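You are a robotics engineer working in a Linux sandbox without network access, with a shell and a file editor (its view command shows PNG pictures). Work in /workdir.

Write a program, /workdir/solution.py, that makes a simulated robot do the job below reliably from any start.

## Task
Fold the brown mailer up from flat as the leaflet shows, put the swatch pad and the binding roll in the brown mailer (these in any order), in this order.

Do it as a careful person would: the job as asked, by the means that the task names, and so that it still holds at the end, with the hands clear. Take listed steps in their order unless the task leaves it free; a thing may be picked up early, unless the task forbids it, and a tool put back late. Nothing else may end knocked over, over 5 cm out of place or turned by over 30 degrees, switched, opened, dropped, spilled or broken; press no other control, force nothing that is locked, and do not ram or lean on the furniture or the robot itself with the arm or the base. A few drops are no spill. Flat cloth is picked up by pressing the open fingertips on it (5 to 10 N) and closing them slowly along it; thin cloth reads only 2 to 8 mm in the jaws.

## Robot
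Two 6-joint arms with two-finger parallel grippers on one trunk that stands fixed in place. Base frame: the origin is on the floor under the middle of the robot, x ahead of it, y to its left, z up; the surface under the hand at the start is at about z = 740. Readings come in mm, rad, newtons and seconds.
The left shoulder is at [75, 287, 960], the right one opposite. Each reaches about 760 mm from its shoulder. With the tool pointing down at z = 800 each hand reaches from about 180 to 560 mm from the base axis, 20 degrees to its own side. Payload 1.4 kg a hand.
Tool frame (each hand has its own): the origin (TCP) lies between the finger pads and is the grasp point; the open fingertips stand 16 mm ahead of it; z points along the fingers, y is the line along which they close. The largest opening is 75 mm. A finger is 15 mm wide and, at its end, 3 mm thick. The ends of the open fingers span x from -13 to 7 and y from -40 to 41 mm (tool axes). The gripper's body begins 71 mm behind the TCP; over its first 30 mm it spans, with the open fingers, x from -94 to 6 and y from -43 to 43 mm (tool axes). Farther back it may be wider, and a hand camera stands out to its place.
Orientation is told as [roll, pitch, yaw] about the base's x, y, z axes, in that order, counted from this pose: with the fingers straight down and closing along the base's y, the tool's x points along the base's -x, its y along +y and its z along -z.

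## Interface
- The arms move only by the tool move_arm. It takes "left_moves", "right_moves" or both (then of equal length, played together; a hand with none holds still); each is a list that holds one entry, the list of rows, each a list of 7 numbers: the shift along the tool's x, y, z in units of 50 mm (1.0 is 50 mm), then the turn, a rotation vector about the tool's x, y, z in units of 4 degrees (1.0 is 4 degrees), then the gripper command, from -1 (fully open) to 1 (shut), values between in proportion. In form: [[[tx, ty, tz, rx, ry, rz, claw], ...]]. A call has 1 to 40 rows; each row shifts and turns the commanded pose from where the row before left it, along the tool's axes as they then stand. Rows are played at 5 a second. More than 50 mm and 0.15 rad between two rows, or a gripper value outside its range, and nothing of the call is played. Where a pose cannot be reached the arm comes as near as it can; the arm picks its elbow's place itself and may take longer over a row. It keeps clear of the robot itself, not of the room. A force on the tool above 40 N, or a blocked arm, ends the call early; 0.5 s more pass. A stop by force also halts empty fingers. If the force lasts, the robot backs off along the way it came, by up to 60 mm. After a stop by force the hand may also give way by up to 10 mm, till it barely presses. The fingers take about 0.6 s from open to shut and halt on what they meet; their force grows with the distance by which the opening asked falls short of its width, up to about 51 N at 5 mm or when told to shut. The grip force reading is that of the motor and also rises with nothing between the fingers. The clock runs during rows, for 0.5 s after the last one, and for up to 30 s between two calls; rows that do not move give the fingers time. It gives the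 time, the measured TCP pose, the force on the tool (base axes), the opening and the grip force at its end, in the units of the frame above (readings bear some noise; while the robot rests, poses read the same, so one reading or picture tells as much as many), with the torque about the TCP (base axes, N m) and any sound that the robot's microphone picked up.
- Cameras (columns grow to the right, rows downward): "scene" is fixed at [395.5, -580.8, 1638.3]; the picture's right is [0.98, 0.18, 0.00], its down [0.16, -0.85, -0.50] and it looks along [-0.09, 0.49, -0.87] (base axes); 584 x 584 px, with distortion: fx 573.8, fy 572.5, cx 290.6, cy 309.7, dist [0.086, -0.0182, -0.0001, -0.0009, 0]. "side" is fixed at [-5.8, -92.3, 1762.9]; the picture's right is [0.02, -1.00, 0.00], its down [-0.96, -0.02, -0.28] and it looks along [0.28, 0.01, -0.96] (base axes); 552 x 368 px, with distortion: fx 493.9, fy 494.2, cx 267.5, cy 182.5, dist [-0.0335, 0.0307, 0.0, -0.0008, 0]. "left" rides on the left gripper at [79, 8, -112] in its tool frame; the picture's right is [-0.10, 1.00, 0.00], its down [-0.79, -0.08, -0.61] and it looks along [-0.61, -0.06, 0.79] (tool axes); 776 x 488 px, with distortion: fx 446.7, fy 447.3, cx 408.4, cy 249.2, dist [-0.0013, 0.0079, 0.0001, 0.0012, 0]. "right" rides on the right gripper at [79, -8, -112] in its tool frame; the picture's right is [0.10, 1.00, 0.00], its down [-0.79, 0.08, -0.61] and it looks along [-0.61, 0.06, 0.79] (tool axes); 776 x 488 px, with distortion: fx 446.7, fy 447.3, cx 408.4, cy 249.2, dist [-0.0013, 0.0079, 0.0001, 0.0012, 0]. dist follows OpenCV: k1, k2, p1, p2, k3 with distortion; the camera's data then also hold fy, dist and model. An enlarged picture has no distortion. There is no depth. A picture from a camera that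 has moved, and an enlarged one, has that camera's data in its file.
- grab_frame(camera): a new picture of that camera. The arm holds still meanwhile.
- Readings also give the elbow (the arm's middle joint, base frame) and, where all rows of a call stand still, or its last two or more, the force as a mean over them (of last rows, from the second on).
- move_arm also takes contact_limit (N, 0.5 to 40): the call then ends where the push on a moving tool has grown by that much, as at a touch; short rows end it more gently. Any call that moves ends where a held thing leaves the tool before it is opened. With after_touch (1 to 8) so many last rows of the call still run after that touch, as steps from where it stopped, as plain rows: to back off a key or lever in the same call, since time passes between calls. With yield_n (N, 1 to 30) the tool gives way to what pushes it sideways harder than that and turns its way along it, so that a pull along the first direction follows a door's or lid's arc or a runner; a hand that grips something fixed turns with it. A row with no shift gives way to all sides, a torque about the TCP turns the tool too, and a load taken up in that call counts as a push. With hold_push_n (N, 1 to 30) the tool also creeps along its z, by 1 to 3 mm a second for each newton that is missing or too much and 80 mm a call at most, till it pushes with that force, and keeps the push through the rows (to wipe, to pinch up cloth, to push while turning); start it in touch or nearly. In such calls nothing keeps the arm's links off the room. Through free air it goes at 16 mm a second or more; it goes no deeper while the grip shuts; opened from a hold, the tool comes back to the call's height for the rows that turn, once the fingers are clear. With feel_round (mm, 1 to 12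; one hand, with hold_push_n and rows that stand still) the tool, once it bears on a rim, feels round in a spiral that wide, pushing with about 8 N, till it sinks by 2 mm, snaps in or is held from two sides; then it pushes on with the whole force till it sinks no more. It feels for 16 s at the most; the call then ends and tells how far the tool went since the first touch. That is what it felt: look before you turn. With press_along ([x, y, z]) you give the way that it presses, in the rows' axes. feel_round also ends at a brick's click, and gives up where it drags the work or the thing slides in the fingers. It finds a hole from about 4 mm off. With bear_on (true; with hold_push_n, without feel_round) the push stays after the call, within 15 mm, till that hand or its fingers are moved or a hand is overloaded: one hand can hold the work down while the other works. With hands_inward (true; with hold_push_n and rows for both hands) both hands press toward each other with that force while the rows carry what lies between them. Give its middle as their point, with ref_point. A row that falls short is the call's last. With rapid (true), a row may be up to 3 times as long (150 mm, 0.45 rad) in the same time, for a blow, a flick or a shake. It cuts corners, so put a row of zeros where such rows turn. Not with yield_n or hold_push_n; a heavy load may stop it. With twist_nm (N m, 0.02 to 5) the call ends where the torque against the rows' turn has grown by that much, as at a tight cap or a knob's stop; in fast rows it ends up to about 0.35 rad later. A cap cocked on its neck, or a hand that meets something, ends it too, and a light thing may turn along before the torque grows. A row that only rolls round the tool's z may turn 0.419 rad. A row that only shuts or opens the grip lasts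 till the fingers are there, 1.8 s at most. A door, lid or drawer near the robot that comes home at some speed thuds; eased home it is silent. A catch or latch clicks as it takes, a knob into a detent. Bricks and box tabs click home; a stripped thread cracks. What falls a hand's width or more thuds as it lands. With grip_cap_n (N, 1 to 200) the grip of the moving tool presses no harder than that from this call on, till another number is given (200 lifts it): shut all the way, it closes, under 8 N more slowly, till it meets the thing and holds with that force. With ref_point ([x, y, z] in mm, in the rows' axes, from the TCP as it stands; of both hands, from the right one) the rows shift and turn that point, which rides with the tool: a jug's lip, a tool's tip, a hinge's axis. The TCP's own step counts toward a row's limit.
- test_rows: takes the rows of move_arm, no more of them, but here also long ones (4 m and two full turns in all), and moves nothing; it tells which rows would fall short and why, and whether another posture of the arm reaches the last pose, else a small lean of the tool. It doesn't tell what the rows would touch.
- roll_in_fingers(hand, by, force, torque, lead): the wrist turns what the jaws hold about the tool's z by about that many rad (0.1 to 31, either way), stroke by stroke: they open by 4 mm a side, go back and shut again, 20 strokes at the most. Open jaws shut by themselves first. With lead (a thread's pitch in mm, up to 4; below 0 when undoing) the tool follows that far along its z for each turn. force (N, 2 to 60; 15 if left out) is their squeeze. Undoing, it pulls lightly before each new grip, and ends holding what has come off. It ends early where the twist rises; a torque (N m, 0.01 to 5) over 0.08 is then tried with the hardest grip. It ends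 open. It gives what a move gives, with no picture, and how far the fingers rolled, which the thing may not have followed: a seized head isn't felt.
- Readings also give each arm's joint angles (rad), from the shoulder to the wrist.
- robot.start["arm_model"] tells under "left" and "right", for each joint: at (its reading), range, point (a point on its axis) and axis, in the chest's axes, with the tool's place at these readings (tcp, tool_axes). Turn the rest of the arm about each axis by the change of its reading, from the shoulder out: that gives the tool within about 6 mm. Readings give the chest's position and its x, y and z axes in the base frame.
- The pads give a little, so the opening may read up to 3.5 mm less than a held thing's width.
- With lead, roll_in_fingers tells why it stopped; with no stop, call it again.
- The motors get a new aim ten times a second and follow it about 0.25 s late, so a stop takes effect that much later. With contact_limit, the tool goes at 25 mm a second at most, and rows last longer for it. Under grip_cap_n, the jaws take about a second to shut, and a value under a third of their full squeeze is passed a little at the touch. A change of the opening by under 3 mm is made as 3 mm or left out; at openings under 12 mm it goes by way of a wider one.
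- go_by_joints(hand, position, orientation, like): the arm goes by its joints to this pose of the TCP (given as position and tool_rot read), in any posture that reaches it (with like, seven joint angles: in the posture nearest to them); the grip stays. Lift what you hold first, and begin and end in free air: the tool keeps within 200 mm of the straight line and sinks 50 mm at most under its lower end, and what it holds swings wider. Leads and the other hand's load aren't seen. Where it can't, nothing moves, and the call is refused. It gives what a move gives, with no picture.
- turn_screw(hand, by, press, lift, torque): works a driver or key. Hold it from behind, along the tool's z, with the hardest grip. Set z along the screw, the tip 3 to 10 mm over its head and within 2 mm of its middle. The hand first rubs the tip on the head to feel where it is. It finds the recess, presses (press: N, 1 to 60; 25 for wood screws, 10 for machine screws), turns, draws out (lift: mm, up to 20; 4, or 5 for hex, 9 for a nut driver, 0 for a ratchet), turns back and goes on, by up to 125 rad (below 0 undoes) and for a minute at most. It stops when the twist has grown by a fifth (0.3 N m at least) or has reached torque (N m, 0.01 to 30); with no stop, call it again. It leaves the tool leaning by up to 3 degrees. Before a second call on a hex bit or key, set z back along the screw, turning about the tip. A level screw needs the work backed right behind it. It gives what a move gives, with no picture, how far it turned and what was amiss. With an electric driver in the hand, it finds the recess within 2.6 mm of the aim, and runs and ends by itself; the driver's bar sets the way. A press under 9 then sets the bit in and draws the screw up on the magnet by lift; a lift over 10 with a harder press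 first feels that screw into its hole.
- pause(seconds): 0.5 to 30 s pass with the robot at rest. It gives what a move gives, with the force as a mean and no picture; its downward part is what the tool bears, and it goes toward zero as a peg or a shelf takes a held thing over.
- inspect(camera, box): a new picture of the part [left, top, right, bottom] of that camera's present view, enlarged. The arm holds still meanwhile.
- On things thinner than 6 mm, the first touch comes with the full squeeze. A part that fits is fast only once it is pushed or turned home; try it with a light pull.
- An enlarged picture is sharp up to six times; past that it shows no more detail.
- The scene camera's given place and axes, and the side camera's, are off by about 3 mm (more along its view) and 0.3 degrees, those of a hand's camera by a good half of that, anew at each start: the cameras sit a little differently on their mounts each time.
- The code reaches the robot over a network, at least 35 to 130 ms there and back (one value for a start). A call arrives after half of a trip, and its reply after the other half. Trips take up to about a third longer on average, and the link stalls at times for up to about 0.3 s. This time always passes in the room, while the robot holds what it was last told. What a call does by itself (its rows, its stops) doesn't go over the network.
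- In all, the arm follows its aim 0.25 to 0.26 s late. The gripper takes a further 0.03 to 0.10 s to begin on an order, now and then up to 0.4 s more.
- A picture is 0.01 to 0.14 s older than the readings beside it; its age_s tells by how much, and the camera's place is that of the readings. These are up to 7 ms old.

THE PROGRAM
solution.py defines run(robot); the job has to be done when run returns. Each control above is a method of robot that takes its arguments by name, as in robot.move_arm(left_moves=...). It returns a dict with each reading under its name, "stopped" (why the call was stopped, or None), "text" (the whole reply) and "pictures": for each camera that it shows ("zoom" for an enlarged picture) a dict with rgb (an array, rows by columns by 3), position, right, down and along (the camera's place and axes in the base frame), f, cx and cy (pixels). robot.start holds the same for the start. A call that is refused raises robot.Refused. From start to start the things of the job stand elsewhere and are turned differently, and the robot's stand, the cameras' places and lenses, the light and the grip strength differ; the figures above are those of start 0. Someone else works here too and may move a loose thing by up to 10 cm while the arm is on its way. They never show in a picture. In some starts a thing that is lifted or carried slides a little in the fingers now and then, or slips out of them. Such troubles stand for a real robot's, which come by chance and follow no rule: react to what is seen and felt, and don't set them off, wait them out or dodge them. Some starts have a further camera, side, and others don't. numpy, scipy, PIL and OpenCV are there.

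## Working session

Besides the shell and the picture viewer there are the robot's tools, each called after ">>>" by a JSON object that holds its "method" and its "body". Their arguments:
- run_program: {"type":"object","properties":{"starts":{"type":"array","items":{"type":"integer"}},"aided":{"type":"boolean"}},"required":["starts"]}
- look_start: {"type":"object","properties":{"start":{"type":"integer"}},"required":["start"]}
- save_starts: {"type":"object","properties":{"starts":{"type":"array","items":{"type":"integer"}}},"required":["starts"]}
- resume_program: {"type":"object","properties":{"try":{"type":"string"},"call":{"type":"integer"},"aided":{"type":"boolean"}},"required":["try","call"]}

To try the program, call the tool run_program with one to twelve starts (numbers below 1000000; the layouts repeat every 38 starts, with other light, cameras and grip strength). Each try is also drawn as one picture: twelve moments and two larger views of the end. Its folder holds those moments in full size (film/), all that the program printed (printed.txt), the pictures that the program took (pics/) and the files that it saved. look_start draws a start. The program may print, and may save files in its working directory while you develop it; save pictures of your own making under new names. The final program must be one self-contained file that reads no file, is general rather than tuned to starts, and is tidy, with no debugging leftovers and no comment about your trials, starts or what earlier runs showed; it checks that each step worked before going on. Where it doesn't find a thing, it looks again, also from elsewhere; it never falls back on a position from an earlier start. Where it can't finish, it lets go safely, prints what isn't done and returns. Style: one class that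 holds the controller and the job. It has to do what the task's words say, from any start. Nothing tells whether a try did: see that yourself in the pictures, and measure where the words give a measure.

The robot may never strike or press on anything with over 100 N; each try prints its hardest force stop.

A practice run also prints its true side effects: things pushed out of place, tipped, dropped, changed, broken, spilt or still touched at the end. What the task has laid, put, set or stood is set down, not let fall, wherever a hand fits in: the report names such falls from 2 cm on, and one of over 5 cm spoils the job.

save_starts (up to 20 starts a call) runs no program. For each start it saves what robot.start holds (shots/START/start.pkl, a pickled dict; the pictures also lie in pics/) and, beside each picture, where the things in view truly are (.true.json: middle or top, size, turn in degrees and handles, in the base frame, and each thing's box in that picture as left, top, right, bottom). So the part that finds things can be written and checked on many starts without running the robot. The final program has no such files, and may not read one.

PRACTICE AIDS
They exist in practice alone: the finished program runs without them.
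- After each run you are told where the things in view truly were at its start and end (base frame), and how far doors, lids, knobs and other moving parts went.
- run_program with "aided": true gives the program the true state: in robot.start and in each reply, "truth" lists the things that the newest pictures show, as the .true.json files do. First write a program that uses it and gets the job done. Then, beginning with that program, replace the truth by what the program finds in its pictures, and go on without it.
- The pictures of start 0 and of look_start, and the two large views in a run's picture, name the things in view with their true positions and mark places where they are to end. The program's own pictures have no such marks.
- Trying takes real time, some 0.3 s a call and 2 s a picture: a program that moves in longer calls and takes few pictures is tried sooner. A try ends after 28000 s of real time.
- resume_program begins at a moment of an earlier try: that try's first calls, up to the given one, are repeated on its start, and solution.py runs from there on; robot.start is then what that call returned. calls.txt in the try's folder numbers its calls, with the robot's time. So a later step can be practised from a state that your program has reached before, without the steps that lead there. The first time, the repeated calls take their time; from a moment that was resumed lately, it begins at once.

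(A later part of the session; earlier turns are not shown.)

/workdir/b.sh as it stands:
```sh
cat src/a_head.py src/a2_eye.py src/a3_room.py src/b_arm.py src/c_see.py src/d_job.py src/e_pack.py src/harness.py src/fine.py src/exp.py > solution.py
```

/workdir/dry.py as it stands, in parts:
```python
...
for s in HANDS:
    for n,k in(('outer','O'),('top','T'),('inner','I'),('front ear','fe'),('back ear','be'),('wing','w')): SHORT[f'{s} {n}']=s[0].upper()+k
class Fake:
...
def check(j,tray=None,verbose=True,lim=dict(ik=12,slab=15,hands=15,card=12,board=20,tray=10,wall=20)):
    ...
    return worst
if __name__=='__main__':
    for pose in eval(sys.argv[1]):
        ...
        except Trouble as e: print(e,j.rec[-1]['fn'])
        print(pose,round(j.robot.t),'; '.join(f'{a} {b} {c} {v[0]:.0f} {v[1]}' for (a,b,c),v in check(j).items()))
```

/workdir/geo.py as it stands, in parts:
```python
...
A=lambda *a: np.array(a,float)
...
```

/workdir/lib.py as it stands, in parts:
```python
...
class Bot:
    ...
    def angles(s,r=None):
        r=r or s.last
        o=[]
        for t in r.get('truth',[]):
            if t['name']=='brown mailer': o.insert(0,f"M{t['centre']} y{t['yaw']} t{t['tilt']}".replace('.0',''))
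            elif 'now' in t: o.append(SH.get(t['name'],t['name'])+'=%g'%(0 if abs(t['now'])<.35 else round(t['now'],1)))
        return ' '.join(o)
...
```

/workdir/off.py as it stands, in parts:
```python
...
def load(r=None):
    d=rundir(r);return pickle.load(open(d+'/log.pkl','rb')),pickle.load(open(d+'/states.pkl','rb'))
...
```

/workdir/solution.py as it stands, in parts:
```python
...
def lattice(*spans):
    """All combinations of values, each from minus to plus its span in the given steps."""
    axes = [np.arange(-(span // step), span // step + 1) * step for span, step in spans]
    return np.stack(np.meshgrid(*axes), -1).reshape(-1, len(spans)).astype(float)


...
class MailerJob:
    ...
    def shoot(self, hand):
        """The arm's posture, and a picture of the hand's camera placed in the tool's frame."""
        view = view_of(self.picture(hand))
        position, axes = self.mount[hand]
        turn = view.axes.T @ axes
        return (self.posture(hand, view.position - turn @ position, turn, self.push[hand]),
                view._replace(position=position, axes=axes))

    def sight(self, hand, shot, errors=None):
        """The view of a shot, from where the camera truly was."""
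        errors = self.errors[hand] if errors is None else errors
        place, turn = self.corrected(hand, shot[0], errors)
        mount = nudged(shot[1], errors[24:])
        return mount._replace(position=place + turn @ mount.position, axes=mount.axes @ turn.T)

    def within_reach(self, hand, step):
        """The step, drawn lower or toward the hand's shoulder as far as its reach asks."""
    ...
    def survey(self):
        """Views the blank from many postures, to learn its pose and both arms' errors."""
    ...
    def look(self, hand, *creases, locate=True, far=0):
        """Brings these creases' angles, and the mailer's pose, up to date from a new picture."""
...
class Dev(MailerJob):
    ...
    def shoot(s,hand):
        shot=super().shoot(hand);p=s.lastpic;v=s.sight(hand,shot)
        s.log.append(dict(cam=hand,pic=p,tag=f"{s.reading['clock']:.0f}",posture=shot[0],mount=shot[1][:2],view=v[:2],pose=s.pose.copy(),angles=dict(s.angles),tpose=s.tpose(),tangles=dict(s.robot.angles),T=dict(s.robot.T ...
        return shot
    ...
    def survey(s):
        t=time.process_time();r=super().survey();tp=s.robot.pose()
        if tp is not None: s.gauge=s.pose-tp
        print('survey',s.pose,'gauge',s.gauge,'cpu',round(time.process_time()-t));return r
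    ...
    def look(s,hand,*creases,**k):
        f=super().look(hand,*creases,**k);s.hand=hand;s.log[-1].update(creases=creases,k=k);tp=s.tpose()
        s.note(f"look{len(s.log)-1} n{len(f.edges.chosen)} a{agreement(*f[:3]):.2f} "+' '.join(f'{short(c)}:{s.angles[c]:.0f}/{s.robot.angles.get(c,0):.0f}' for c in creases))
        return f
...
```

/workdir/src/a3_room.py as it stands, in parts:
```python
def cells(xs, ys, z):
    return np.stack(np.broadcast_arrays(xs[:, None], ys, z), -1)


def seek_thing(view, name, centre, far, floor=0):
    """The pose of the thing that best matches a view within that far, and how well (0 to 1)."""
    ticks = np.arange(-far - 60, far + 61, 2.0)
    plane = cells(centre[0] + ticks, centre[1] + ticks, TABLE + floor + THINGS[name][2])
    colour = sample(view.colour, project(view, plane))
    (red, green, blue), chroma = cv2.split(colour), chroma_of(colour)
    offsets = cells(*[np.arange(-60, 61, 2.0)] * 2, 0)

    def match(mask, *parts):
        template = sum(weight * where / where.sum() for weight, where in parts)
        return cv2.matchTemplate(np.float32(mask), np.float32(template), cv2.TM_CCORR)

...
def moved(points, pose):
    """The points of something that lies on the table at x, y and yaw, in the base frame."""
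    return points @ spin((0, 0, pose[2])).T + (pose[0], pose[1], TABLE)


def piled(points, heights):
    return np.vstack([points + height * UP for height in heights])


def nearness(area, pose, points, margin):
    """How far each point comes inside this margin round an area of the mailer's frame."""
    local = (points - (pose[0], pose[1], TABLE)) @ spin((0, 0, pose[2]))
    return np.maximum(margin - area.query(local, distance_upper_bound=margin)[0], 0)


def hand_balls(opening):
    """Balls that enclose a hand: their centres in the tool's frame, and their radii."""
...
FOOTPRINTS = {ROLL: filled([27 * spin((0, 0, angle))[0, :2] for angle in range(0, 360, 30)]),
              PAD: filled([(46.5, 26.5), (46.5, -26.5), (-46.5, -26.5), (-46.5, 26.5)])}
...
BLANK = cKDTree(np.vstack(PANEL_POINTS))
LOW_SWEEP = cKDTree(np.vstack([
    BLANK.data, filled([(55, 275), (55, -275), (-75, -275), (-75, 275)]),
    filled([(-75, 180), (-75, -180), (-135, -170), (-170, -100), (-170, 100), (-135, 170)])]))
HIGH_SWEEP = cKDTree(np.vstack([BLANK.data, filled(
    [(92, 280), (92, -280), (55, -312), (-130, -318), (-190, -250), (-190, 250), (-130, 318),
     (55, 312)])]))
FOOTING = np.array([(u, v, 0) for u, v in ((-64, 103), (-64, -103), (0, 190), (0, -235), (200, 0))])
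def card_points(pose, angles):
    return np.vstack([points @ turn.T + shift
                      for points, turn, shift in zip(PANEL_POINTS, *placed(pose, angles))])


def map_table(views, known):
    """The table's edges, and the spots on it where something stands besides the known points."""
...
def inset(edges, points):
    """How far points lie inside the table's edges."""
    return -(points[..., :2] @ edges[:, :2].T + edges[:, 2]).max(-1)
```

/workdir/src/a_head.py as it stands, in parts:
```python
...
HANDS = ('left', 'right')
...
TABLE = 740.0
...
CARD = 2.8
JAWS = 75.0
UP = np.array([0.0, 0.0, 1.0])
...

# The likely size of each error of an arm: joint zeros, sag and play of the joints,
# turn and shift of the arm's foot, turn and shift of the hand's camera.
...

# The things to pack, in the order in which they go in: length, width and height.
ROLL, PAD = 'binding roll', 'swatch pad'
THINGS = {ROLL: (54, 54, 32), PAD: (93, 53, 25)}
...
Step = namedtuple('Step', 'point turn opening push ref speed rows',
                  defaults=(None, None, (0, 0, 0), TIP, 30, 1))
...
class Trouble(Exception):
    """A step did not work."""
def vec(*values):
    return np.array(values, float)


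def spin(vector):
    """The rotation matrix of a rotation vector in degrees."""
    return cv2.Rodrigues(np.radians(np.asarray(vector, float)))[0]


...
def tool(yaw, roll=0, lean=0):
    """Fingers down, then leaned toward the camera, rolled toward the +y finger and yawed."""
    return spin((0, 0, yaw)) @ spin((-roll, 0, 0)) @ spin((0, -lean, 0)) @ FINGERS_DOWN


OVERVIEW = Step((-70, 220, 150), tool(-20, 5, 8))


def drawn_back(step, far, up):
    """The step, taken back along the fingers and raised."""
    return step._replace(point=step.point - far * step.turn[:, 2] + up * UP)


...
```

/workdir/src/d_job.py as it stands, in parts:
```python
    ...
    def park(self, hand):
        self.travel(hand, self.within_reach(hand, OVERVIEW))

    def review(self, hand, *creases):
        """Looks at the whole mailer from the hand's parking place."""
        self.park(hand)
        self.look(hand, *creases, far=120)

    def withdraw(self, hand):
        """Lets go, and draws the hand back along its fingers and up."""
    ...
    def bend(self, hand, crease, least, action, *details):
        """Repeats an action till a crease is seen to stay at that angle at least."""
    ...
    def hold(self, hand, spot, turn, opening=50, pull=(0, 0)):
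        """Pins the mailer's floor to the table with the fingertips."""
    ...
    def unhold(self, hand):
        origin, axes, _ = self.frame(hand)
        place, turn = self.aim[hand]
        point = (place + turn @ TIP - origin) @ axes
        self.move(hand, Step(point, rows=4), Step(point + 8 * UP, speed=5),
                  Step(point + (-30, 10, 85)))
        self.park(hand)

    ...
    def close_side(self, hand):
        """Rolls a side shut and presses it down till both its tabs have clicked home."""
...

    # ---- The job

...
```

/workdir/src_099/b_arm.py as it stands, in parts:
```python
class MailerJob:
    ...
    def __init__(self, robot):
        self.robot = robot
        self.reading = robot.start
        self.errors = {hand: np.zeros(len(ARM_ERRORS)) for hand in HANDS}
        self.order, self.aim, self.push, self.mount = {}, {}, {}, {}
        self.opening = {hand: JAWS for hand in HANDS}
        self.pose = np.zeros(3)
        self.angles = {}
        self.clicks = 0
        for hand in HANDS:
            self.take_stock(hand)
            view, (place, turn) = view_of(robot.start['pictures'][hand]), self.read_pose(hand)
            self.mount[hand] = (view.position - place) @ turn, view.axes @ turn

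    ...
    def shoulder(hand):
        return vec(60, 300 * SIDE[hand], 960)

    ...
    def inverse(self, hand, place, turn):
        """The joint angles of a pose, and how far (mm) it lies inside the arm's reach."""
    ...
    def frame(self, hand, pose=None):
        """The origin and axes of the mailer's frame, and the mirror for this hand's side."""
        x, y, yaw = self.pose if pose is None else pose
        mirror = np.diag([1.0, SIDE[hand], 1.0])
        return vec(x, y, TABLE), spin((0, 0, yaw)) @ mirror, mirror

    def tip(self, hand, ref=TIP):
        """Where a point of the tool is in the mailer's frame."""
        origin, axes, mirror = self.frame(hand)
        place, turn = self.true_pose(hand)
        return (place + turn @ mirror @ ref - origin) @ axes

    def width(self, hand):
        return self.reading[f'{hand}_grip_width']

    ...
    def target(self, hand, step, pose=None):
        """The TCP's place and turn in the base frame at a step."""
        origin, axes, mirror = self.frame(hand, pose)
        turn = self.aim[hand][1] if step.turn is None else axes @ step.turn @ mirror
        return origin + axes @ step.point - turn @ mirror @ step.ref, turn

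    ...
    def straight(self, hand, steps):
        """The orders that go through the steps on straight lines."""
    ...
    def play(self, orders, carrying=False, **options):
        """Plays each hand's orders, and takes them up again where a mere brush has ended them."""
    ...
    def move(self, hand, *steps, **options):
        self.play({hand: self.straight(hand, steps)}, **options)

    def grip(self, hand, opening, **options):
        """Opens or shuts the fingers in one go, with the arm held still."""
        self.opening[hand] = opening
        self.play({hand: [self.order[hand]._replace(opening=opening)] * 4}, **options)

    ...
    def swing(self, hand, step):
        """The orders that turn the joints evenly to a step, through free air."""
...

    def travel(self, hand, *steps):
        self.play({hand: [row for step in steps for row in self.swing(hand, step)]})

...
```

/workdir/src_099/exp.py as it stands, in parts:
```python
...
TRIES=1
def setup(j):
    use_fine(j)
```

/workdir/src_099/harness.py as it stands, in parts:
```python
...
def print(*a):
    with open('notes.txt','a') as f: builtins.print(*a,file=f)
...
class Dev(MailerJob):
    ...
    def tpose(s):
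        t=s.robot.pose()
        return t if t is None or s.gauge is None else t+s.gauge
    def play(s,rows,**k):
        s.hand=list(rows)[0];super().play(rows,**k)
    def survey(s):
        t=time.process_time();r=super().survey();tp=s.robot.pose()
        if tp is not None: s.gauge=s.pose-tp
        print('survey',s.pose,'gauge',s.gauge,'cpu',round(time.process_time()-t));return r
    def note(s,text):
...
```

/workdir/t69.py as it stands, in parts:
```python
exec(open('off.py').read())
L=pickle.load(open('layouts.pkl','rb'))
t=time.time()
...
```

View /workdir/v/a.png

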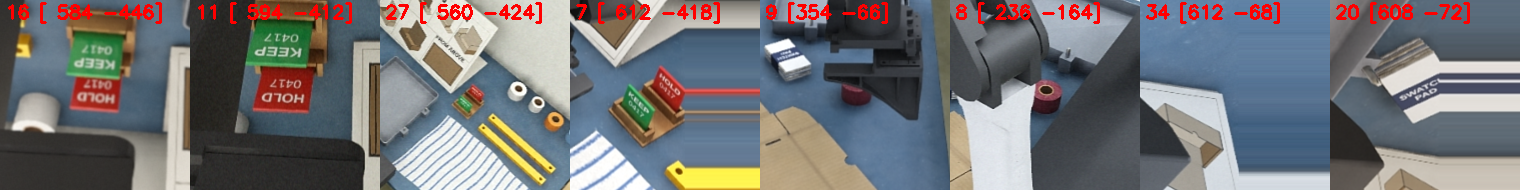

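```bash
cd /workdir; python3 - <<'E'
def sub(f,old,new):
    s=open('src/'+f).read();assert s.count(old)==1,(f,old,s.count(old));open('src/'+f,'w').write(s.replace(old,new))
s=open('src/d_job.py').read();i=s.index("    # ---- The job");open('src/d_job.py','w').write(s[:i])
sub('b_arm.py',"        self.clicks = 0\n","        self.clicks = 0\n        self.things = {}\n        self.table = self.clutter = None\n")
sub('a_head.py',"# The things to pack,",'''# From where the right hand looks for the things: x, how far right of the mailer, yaw and lean.
LOOKOUTS = ((390, 290, 90, -25), (330, 330, 0, -12), (400, 400, 60, -10), (290, 230, 90, -15),
            (450, 300, 110, -10))

# The things to pack,''')
sub('a_head.py',"OVERVIEW = Step((-70, 220, 150), tool(-20, 5, 8))\n","OVERVIEW = Step((-70, 220, 150), tool(-20, 5, 8))\nBOX_VIEW = Step((-8, 170, 165), tool(-90), JAWS)\n")
open('src/e_pack.py','w').write('''    # ---- Finding and carrying the things

    def right_step(self, point, yaw, lean, opening, **more):
        """A step of the right hand, for a point and a yaw in the base frame."""
        origin, axes, _ = self.frame('right')
        return Step((point - origin) @ axes, tool(self.pose[2] - yaw, 0, lean), opening, **more)

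    def grasp(self, name, pose, lean, opening):
        """The step at which the right hand holds a thing that lies at a pose."""
        height = THINGS[name][2] / 2 + 1 + CARD * self.in_box(pose)
        return self.right_step(vec(*pose[:2], TABLE + height), pose[2], lean, opening,
                               ref=(0, 0, 8))

    def in_box(self, pose):
        u, v, _ = (pose - self.pose) @ spin((0, 0, self.pose[2]))
        return abs(u) < 50 and abs(v) < 85

    def glance(self, names, centre, far):
        """Notes where the right hand now sees these things; gives the view and the scores."""
        view, scores = self.sight('right', self.shoot('right')), {}
        for name, least in names.items():
            pose, scores[name] = seek_thing(view, name, centre, far)
            self.note(f'{name} {pose} {scores[name]:.2f}')
            if scores[name] > least:
                self.things[name] = pose
        return view, scores

    def find_things(self, names, least_views=1):
        """Looks over the table and into the mailer till these things are found; gives the views."""
        stands = [self.right_step(vec(x, self.pose[1] - far, TABLE + 170), yaw, lean, JAWS)
                  for x, far, yaw, lean in LOOKOUTS]
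        stands.insert(2 if self.angles else len(stands), BOX_VIEW)
        best, views = dict.fromkeys(names, 0.3), []
        for stand in stands:
            self.travel('right', self.within_reach('right', stand))
            view, scores = self.glance(best, (390, self.pose[1] - 220), 310)
            best = {name: max(best[name], scores[name]) for name in names}
            views.append(view)
            if min(best.values()) > 0.6 and len(views) >= least_views:
                break
        for name in names:
            if best[name] <= 0.3:
                raise Trouble(f'the {name} is not to be seen')
        return views

    def footprint(self, name):
        return moved(FOOTPRINTS[name], self.things[name])

    def surroundings(self, but=None):
        """Points on all that stands up from the table, but for one thing."""
        card = card_points(self.pose, self.angles)
        return cKDTree(np.vstack(
            [card[card[:, 2] > TABLE + 8], piled(self.clutter, (15, 35, 55))]
            + [piled(self.footprint(name), (12, THINGS[name][2])) for name in THINGS if name != but]))

    def strain(self, hand, step, around, pose=None):
        """How near the hand comes to its reach, the chest or anything else, at and over a step."""
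        balls, radii = hand_balls(step.opening)
        cost = 0
        for over in (step, drawn_back(step, 0, 45), drawn_back(step, 0, 85)):
            place, turn = self.target(hand, over, pose)
            centres, room = place + balls @ turn.T, self.inverse(hand, place, turn)[1]
            chest = np.hypot(np.maximum(centres[:, 0] - CHEST_FRONT, 0),
                             np.maximum(abs(centres[:, 2] - CHEST_LEVEL) - 30, 0))
            gaps = vec(room / 2, min(chest - radii), min(around.query(centres)[0] - radii))
            cost = max(cost, (np.maximum(16 - gaps, 0) ** 2).sum() + 1000 * (room < 10))
        return cost

    def rate_spots(self, name, poses, taken):
        """How badly a thing would fit at each pose, between these points and the table's edges."""
        points = np.array([moved(FOOTPRINTS[name][::2], pose) for pose in poses])
        slack = np.minimum(taken.query(points + 12 * UP, distance_upper_bound=30)[0],
                           inset(self.table, points)).min(1)
        return np.maximum(22 - slack, 0) ** 2

    def free_spots(self, name, needed):
        """The nearest poses at which a thing would be out of the way, each with its cost."""
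        poses = lattice((220, 12), (220, 12), (90, 30)) + (*self.things[name][:2], 30)
        poses = poses[(poses[:, 0] > 215)
                      & (np.linalg.norm(poses[:, :2] - self.shoulder('right')[:2], axis=1) < 540)]
        taken = cKDTree(np.vstack([self.surroundings(name).data, needed + 12 * UP]))
        costs = (2 * self.rate_spots(name, poses, taken)
                 + np.linalg.norm((poses - self.things[name])[:, :2], axis=1) / 3)
        return [(costs[best], poses[best]) for best in costs.argsort()[:150]]

    def box_spots(self, name):
        """Poses for a thing in the mailer, each with its cost; the roll goes in the far half."""
        spots = lattice((6, 6), (50 if name == PAD else 8, 8), (60, 15))
        spots += (-3, 0 if name == PAD else 50, 30)
        poses = spots @ spin((0, 0, self.pose[2])).T + self.pose
        costs = self.rate_spots(name, poses, self.surroundings(name))
        return [(costs[best], poses[best]) for best in costs.argsort()[:150]]

    def plan_carry(self, name, spots):
        """The least awkward way to one of the spots: its cost, the lean, twist of the grip, goal."""
        around, pose, plans = self.surroundings(name), self.things[name], []
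        twists = (0, -180) if name == PAD else range(-60, 121, 15)
        for lean in (0, 10, 20, 30):
            take, twist = min((self.strain('right', self.grasp(name, pose + twist * UP, lean, JAWS),
                                           around) + max(abs(pose[2] + twist - 30) - 80, 0) ** 2 / 4,
                               twist) for twist in twists)
            puts = [cost + self.strain('right', self.grasp(name, goal, lean, THINGS[name][1] + 11),
                                       around) for cost, goal in spots]
            plans.append((take + min(puts) + lean / 2, lean, twist, spots[np.argmin(puts)][1]))
        self.note(f'plan {min(plans)}')
        return min(plans)

    def round_lid(self, start, end):
        """The steps that lead the right hand round the standing lid, from one step to another."""
        ends = [step.point[0] > 10 and self.angles.get('back', 0) > 45 for step in (start, end)]
        if not any(ends):
            return []
        return [step._replace(point=vec(u, max(step.point[1], 255), step.point[2]))
                for step, u in ((start, start.point[0]), (end if ends[0] else start, -20),
                                (end, end.point[0])) if u > 10 or u == -20][:3]

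    def fly(self, step):
        """Brings the empty right hand to a step."""
        origin, axes, mirror = self.frame('right')
        here = Step(self.tip('right'), axes.T @ self.aim['right'][1] @ mirror)
        self.travel('right', *(self.within_reach('right', each)
                               for each in self.round_lid(here, step)), step)

    def approach(self, name, find_spots):
        """Brings the open hand before a thing; gives the steps that take it and that put it."""
        for _ in range(4):
            cost, lean, twist, goal = self.plan_carry(name, find_spots())
            if cost >= 1000:
                raise Trouble(f'the {name} is out of reach')
            believed = self.things[name]
            self.fly(self.within_reach('right', drawn_back(
                self.grasp(name, believed + twist * UP, lean, JAWS), 80, 10)))
            if self.glance({name: 0.4}, believed, 120)[1][name] <= 0.4:
                self.fly(self.within_reach('right', OVERVIEW))
                self.find_things([name])
                continue
            change = self.things[name] - believed
            change[2] = (change[2] + 90) % 180 - 90
            if np.linalg.norm(change) < 15:
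                return (self.grasp(name, believed + change + twist * UP, lean, JAWS),
                        self.grasp(name, goal, lean, 0), goal)
        raise Trouble(f'the hand does not get over the {name}')

    def set_down(self, step):
        """Lowers what the right hand holds till it stands, lets go and draws the hand away."""
        self.move('right', drawn_back(step, 0, 10)._replace(speed=15),
                  step._replace(push=-2 * UP, speed=3), step._replace(push=-2 * UP), carrying=True)
        self.note('down')
        if self.tip('right', step.ref)[2] > step.point[2] + 18:
            raise Trouble('something is in the way')
        self.grip('right', self.width('right') + 12, grip_cap_n=200)
        self.move('right', drawn_back(step, 0, 30)._replace(opening=None, speed=10),
                  drawn_back(step, 0, 85)._replace(opening=None))

    def carry(self, name, find_spots, height):
        """Takes a thing, lifts it that high, sets it down at a spot and looks if it lies there."""
        take, put, goal = self.approach(name, find_spots)
        self.move('right', drawn_back(take, 35, 0), take._replace(speed=8), take)
        self.note('at')
        if self.tip('right', take.ref)[2] > take.point[2] + 9:
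            raise Trouble(f'the fingers have come down on the {name}')
        self.grip('right', 0, grip_cap_n=25)
        self.note('grip')
        if not 25 < self.width('right') < THINGS[name][1] + 8:
            raise Trouble(f'the {name} is not between the fingers')
        take = take._replace(opening=0)
        start, end = drawn_back(take, 0, height), drawn_back(put, 0, height)
        way = [start, *self.round_lid(start, end), end]
        self.move('right', start._replace(speed=12), carrying=True)
        self.play({'right': [row for step in way[1:] for row in self.swing('right', step)]},
                  carrying=True)
        self.note('over')
        self.set_down(put)
        self.things[name] = goal
        self.move('right', self.within_reach('right', drawn_back(put, 30, 70)._replace(opening=JAWS)))
        if self.glance({name: 0.3}, goal, 40)[1][name] <= 0.3:
            raise Trouble(f'the {name} is not where it was put')

    def try_carry(self, name, find_spots, height):
        try:
            self.carry(name, find_spots, height)
        except Trouble as trouble:
            self.note(f'TROUBLE {trouble}')
            self.grip('right', JAWS, grip_cap_n=200)
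            self.withdraw('right')
            self.fly(self.within_reach('right', OVERVIEW))
            self.find_things(THINGS)

    # ---- Making room

    def way_to(self, goal):
        """The poses through which the mailer slides to a goal."""
        length = np.linalg.norm((goal - self.pose) * (1, 1, 3))
        return np.linspace(self.pose, goal, int(length / 15) + 2)[1:]

    def drawback(self, pose):
        """How badly a pose suits the folding, the way there included."""
        x, y, yaw = pose
        way = np.linspace(self.pose, pose, 4)[1:]
        reach = ((x - 402) / 25) ** 2 + ((y - 130) / 95) ** 4 + ((yaw - 7 - y / 50) / 5) ** 2
        clutter = (nearness(HIGH_SWEEP, pose, self.clutter, 15).sum()
                   + sum(nearness(BLANK, each, self.clutter, 10).sum() for each in way))
        overhang = np.maximum(12 - inset(self.table, moved(FOOTING, pose)), 0)
        in_the_way = sum(any(nearness(area, each, self.footprint(name), 9).any() for area, each
                             in ((LOW_SWEEP, pose), (BLANK, way[0]), (BLANK, way[1])))
                         for name in THINGS)
        return (reach + clutter / 25 + (overhang ** 2).sum() / 30 + in_the_way
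                + np.linalg.norm((pose - self.pose) * (1, 1, 3)) / 300)

    def clear_way(self, goal):
        """Moves the things off the ground that the mailer and the hands need."""
        needed = np.vstack([moved(LOW_SWEEP.data, goal)]
                           + [moved(BLANK.data, pose) for pose in self.way_to(goal)])
        for _ in range(7):
            blocking = [name for name in THINGS
                        if cKDTree(needed).query(self.footprint(name))[0].min() < 9]
            if not blocking:
                return
            self.try_carry(blocking[0], partial(self.free_spots, blocking[0], needed), 42)
        raise Trouble(f'the {blocking[0]} stays in the way')

    def slide(self, steps, goal):
        """Slides the mailer to a pose under the fingertips that stand on it at these steps."""
        orders = {hand: [] for hand in steps}
        pushes = {}
        for hand, step in steps.items():
            course = self.target(hand, step, goal)[0] - self.target(hand, step)[0]
            pushes[hand] = 3.5 * course @ self.frame(hand)[1] / max(np.linalg.norm(course), 8) - 7 * UP
        way = self.way_to(goal)
        for self.pose in (self.pose, *way, goal, goal):
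            for hand, step in steps.items():
                orders[hand] += self.straight(hand, [step._replace(push=pushes[hand])])
        self.play(orders)
        self.note('slid')

    def drag(self, goal):
        """Drags the flat blank to a pose with the shut fingers of both hands."""
        around = self.surroundings()
        options = [Step(vec(*spot, CARD + lean / 10), tool(yaw, 0, lean), 0) for spot in DRAG_SPOTS
                   for yaw in (0, -30, -60, -90) for lean in (10, 22, 34)]

        def awkwardness(hand, step):
            return sum(self.strain(hand, step, around, pose) - step.point[1] / 10 + 500 * (
                inset(self.table, self.frame(hand, pose)[0] + self.frame(hand, pose)[1] @ step.point)
                < 15) for pose in (self.pose, goal))

        def both(way, *changes):
            self.play({hand: way(hand, [step._replace(point=step.point + up * UP, **more)
                                        for up, more in changes]) for hand, step in steps.items()})

        steps = {hand: min(options, key=partial(awkwardness, hand)) for hand in HANDS}
        self.note(f'drag {goal} {[(s.point, round(awkwardness(h, s))) for h, s in steps.items()]}')
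        self.play({hand: self.swing(hand, drawn_back(step, 0, 75)) for hand, step in steps.items()})
        both(self.straight, (10, {}), (0, {'speed': 4}), (0, {'push': -7 * UP, 'rows': 2}))
        self.slide(steps, goal)
        both(self.straight, (0, {'push': -5 * UP, 'rows': 2}), (12, {'speed': 6}), (80, {}))
        self.play({hand: self.swing(hand, self.within_reach(hand, OVERVIEW)) for hand in HANDS})
        self.look('left', far=120)

    def make_room(self):
        """Learns where everything is, and brings the blank to where both hands can fold it."""
        views = self.survey()
        self.park('left')
        views += self.find_things(THINGS, 3)
        self.table, self.clutter = map_table(
            views, np.vstack([moved(BLANK.data, self.pose), *map(self.footprint, THINGS)]))

    def place_blank(self):
        for attempt in range(5):
            goal = min(lattice((24, 8), (120, 10), (6, 3)) + (398, 135, 9), key=self.drawback)
            self.note(f'pose {self.pose} {self.drawback(self.pose):.1f} goal {goal} {self.drawback(goal):.1f}')
            if self.drawback(self.pose) < self.drawback(goal) + 1.2 + attempt:
                return self.clear_way(self.pose)
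            self.clear_way(goal)
            self.drag(goal)
        raise Trouble('the blank does not follow the fingers')

    # ---- The job

    def stages(self):
        def levers():
            self.park('right')
            self.bend('left', 'front', 12, self.crease_wall, 'front')
            self.bend('left', 'back', 9, self.crease_wall, 'back')
            self.park('left')

        def lid():
            self.hold('right', (-26, 55), (-100, -50, 8), 0)
            self.bend('left', 'back', 45, self.lift_lid)

        def back():
            self.bend('left', 'back', 82, self.raise_back_wall)
            self.unhold('right')

        def front():
            self.hold('left', (16, 40), (-10, 0, 34), pull=(-3, 0))
            self.bend('right', 'front', 76, self.raise_front_wall)

        def ears(hand):
            for wall in ('back', 'front'):
                self.bend(hand, f'{hand} {wall} ear', 72, self.fold_ear, wall)

        def ears_l():
            self.unhold('left')
            self.hold('right', (15, 40), (-32, 0, 42))
            self.review('left')
            ears('left')
            self.bend('left', 'front', 80, self.square_front_wall)

        def side_r():
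            self.unhold('right')
            self.hold('left', (8, 36), (-20, 0, 36))
            self.find_things(THINGS)
            self.clear_way(self.pose)
            self.fly(self.within_reach('right', OVERVIEW))
            self.bend('right', 'right outer', 25, self.raise_side)

        def hand_over():
            if self.pose[1] > 165:
                shift = spin((0, 0, self.pose[2])) @ (0, 150 - self.pose[1], 0)
                self.slide({'left': Step(vec(*self.tip('left')[:2], CARD + 2))}, self.pose + shift)
            self.unhold('left')
            self.look('left', far=120)
            self.travel('left', self.within_reach('left', Step((-70, 310, 170), OVERVIEW.turn)))
            self.review('right')

        def pack():
            for name in THINGS:
                for _ in range(5):
                    self.try_carry(name, partial(self.box_spots, name), 82)
                    if self.in_box(self.things[name]):
                        break
            self.travel('right', self.within_reach('right', BOX_VIEW))
            self.glance(dict.fromkeys(THINGS, 0.3), self.pose, 110)

        return [self.make_room, self.place_blank, levers, lid, back, front, lambda: ears('right'), ears_l,
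                lambda: self.bend('left', 'left outer', 25, self.raise_side), lambda: self.close_side('left'),
                side_r, lambda: self.close_side('right'), hand_over, pack]

    def note(self, text):
        pass

''')
sub('a_head.py',"# The likely size of each error","# The front and the middle height of the chest's shelf.\nCHEST_FRONT, CHEST_LEVEL = 130.0, 860.0\n\n# The likely size of each error")
sub('a_head.py',"# The things to pack,",'''# Where a fingertip may press on the flat blank to drag it.
DRAG_SPOTS = ((-93, 92), (-90, 130), (-35, 132), (0, 92), (35, 132), (92, 130), (93, 92))

# The things to pack,''')
open('src/exp.py','w').write('''LAST=1
def setup(j):
    pass
''')
E
sh b.sh; python3 -c "import ast;ast.parse(open('solution.py').read())"; python3 -m pyflakes solution.py 2>/dev/null | head; cat f.sh n.sh
```

```text
#!/bin/bash
# f.sh run_dir_glob [pattern]
cat runs/$1*/notes.txt | grep -E "${2:-.}" | sed -E 's/ e\([^)]*\)//; s/leg \[[^]]*\] \[[^]]*\]/leg/' | cut -c1-${W:-110}
#!/bin/bash
d=$(ls -d /workdir/runs/* | sort -V | tail -1); [ -n "$1" ] && d=$(ls -d /workdir/runs/$1_*); echo $d; cut -c1-${W:-250} $d/notes.txt
```

```bash
cd /workdir; cat > ed.py <<'E'
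def sub(f,old,new):
    s=open('/workdir/src/'+f).read();assert s.count(old)==1,(f,old,s.count(old));open('/workdir/src/'+f,'w').write(s.replace(old,new))
def between(f,a,b,new):
    s=open('/workdir/src/'+f).read();i=s.index(a);j=s.index(b,i+1);open('/workdir/src/'+f,'w').write(s[:i]+new+s[j:])
E
python3 - <<'E'
from ed import *
between('e_pack.py',"    def round_lid","    def approach",'''    def round_lid(self, start, end):
        """The steps that lead the right hand from one step to another, clear of a standing lid."""
        if max(start.point[0], end.point[0]) < 10 or self.angles.get('back', 0) < 45:
            return [end]
        return [self.within_reach('right', step._replace(point=np.maximum(step.point, (-999, 255, 0))))
                for step in (start, end) if step.point[1] < 255] + [end]

    def fly(self, step):
        """Brings the empty right hand to a step, or as near to it as it reaches."""
        _, axes, mirror = self.frame('right')
        here = Step(self.tip('right'), axes.T @ self.aim['right'][1] @ mirror)
        self.travel('right', *self.round_lid(here, self.within_reach('right', step)))

''')
sub('e_pack.py','''            self.fly(self.within_reach('right', drawn_back(
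                self.grasp(name, believed + twist * UP, lean, JAWS), 80, 10)))
''','''            self.fly(drawn_back(self.grasp(name, believed + twist * UP, lean, JAWS), 80, 10))
''')
sub('e_pack.py',"                self.fly(self.within_reach('right', OVERVIEW))\n                self.find","                self.find")
sub('e_pack.py',"            self.travel('right', self.within_reach('right', stand))\n","            self.fly(stand)\n")
sub('e_pack.py',"            self.fly(self.within_reach('right', OVERVIEW))\n            self.find_things(THINGS)\n","            self.find_things(THINGS)\n")
sub('e_pack.py',"            self.fly(self.within_reach('right', OVERVIEW))\n            self.bend","            self.fly(OVERVIEW)\n            self.bend")
between('e_pack.py',"    def carry(","    def try_carry",'''    def carry(self, name, find_spots, height):
        """Takes a thing, lifts it that high, sets it down at a spot and looks if it lies there."""
        take, put, goal = self.approach(name, find_spots)
        start, end = (drawn_back(step, 0, height)._replace(opening=0) for step in (take, put))
        there, back = self.round_lid(start, end), self.round_lid(end, start)
        self.move('right', drawn_back(take, 35, 0), take._replace(speed=8), take)
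        self.note('at')
        if self.tip('right', take.ref)[2] > take.point[2] + 9:
            raise Trouble(f'the fingers have come down on the {name}')
        self.grip('right', 0, grip_cap_n=25)
        self.note('grip')
        if not 20 < self.width('right') < THINGS[name][1] + 8:
            raise Trouble(f'the {name} is not between the fingers')
        try:
            self.move('right', start._replace(speed=12), carrying=True)
            self.travel('right', *there, carrying=True)
            self.note('over')
            self.set_down(put)
        except Trouble:
            if self.opening['right'] == 0 and self.width('right') > 20:
                self.move('right', Step(vec(*self.tip('right')[:2], start.point[2])), carrying=True)
                self.travel('right', *back, carrying=True)
                self.set_down(take._replace(opening=0))
            raise
        self.things[name] = goal
        self.move('right', self.within_reach('right', drawn_back(put, 30, 70)._replace(opening=JAWS)))
        if self.glance({name: 0.3}, goal, 40)[1][name] <= 0.3:
            raise Trouble(f'the {name} is not where it was put')

''')
sub('b_arm.py','''    def travel(self, hand, *steps):
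        self.play({hand: [row for step in steps for row in self.swing(hand, step)]})''','''    def travel(self, hand, *steps, **options):
        self.play({hand: [row for step in steps for row in self.swing(hand, step)]}, **options)''')
sub('a3_room.py',"def seek_thing(view, name, centre, far, floor=0):","def seek_thing(view, name, centre, far):")
sub('a3_room.py',"TABLE + floor + THINGS","TABLE + THINGS")
sub('e_pack.py',"            self.note(f'{name} {pose} {scores[name]:.2f}')\n","            self.saw(name, pose, scores[name])\n")
sub('e_pack.py',"    def note(self, text):\n        pass\n","    def note(self, text):\n        pass\n\n    def saw(self, *a):\n        pass\n")
sub('harness.py',"        return t if t is None or s.gauge is None else t+s.gauge\n","""        return t if t is None or s.gauge is None else s.gauged(t)
    def gauged(s,t): return (t-s.gauge[0])@spin((0,0,s.gauge[1][2]-s.gauge[0][2])).T+s.gauge[1]
    def saw(s,name,pose,score):
        t=s.robot.T.get(name);e=''
        if t and s.gauge is not None:
            e=pose-s.gauged(vec(*t['centre'][:2],t.get('yaw',0)));e[2]=(e[2]+90)%180-90 if name==PAD else 0;e=f"err{e.round().astype(int)} z{t['centre'][2]:.0f}"+f" tilt{t.get('tilt')}"*bool(t.get('tilt'))
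        print(f'   saw{len(s.log)-1} {name[-4:]} {pose.round().astype(int)} {score:.2f} {e}')
""")
sub('harness.py',"s.gauge=s.pose-tp\n        print('survey',s.pose,'gauge',s.gauge,","s.gauge=tp,s.pose.copy()\n        print('survey',s.pose,'gauge',None if tp is None else s.pose-tp,")
E
sh b.sh
cat > t72.py <<'E'
"""offline planner test on true geometry"""
import sys,time;A=sys.argv;sys.argv=['x']
exec(open('dry.py').read().split("if __name__")[0])
L=pickle.load(open('layouts.pkl','rb'))
class Plan(Dry):
    def glance(s,names,centre,far): return None,dict.fromkeys(names,.9)
    def note(s,t):
        if t[:4] in('plan','pose','drag','TROU'): s.out.append(t)
    def width(s,h): return 53 if s.opening[h]==0 else s.opening[h]
    def carry(s,name,*a):
        p=s.things[name];s.out.append(f'{name[-4:]}{p.round()}');super().carry(name,*a)
def setup(k,rng=None):
    d=L[k];j=Plan(30,d['M']);j.out=[];j.things={ROLL:vec(*d['roll'][:2],0),PAD:vec(*d['pad'][:2],d['pad'][2]%180)};t=d['tray']
    j.table=ConvexHull([(t[0]-189,-600),(t[0]-189,t[1]+765),(t[0]+411,t[1]+765),(t[0]+411,-600)]).equations
    c=cells(np.arange(60,860,5.),np.arange(-560,640,5.),TABLE);x,y=c[...,0]-t[0],c[...,1]-t[1]
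    m=((abs(x)<122)&(abs(y)<112))|((abs(abs(x)-60)<12)&(abs(y)<135))|((x>205)&(x<400)&(y<335)&(y>-100));c=c[m]
    j.clutter=c[cKDTree(moved(BLANK.data,j.pose)).query(c)[0]>15]
    for h in HANDS: j.travel(h,j.within_reach(h,Step((20,170,190),tool(-75,0,10))))
    j.rec=[];return j
if __name__=='__main__':
  for k in eval(A[1]):
    if L[k]['tray'] is None: continue
    j=setup(k);t0=time.time();S=j.stages()
    try:
        j.place_blank();t1=time.time()-t0
        j.angles={'front':88,'back':88,**{f'{h} {p}':90 for h in HANDS for p in('front ear','back ear','outer','top','inner')}}
        j.hold('left',(8,36),(-20,0,36));S[12]();S[13]()
    except Trouble as e: j.out.append(f'EXC {e}')
    o=' | '.join(j.out);o=re.sub(r'np.float64\((-?\d+)[.\d]*\)',r'\1',o).replace('array','').replace('.,',',').replace('. ',' ').replace('.]',']');o=re.sub(' +',' ',o).replace('[ ','[').replace(', ',',')
    print(k,f'{time.time()-t0:.0f}s',o,'CHECK','; '.join(f'{a} {b} {c} {v[0]:.0f}' for (a,b,c),v in check(j,L[k]['tray'],lim=dict(ik=5,slab=8,hands=10,card=5,board=5,tray=5,wall=20)).items()),flush=True)
E
timeout 500 python3 t72.py "[0,7,34]"
```

```text
0 36s pose [264 113 -7] 42.0 goal [374 155 3] 3.7 | drag [374 155 3] [(([-35,132,4]),-26),(([-35,132,4]),-26)] | pose [374 155 3] 3.3 goal [374 155 3] 3.3 | roll[259 -192 0] | plan (81,30,-60,([363,196,48])) | pad[365 -191 107] | plan (70,20,0,([373,123,3])) CHECK fly<approach r card -9; carry<carry r card -8; pack<pack r card 0
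7 39s pose [434 243 45] 232.7 goal [406 235 15] 3.4 | pad[412 -35 139] | plan (115,20,-180,([532,-71,0])) | drag [406 235 15] [(([-35,132,4]),-26),(([-90,130,6]),-26)] | pose [406 235 15] 2.1 goal [406 235 15] 2.1 | roll[292 -22 0] | plan (1195,30,-45,([408,191,60])) | TROUBLE the binding roll is out of reach | roll[292 -22 0] | plan (1195,30,-45,([408,191,60])) | TROUBLE the binding roll is out of reach | roll[292 -22 0] | plan (1195,30,-45,([408,191,60])) | TROUBLE the binding roll is out of reach | roll[292 -22 0] | plan (1195,30,-45,([408,191,60])) | TROUBLE the binding roll is out of reach | roll[292 -22 0] | plan (1195,30,-45,([408,191,60])) | TROUBLE the binding roll is out of reach | pad[532 -71 0] | plan (161,30,0,([433,121,15])) CHECK set_down<carry r tray -4; withdraw<try_carry r ik 2; carry<carry r tray -7
34 18s pose [424 209 36] 34.2 goal [406 205 12] 1.7 | roll[424 -36 0] | plan (28,0,-45,([436,-120,-60])) | drag [406 205 12] [(([-35,132,4]),-26),(([-35,132,6]),-26)] | pose [406 205 12] 0.4 goal [406 205 12] 0.4 | roll[436 -120 -60] | plan (126,30,15,([400,190,57])) | pad[333 -49 100] | plan (87,30,0,([421,119,12])) CHECK 
```

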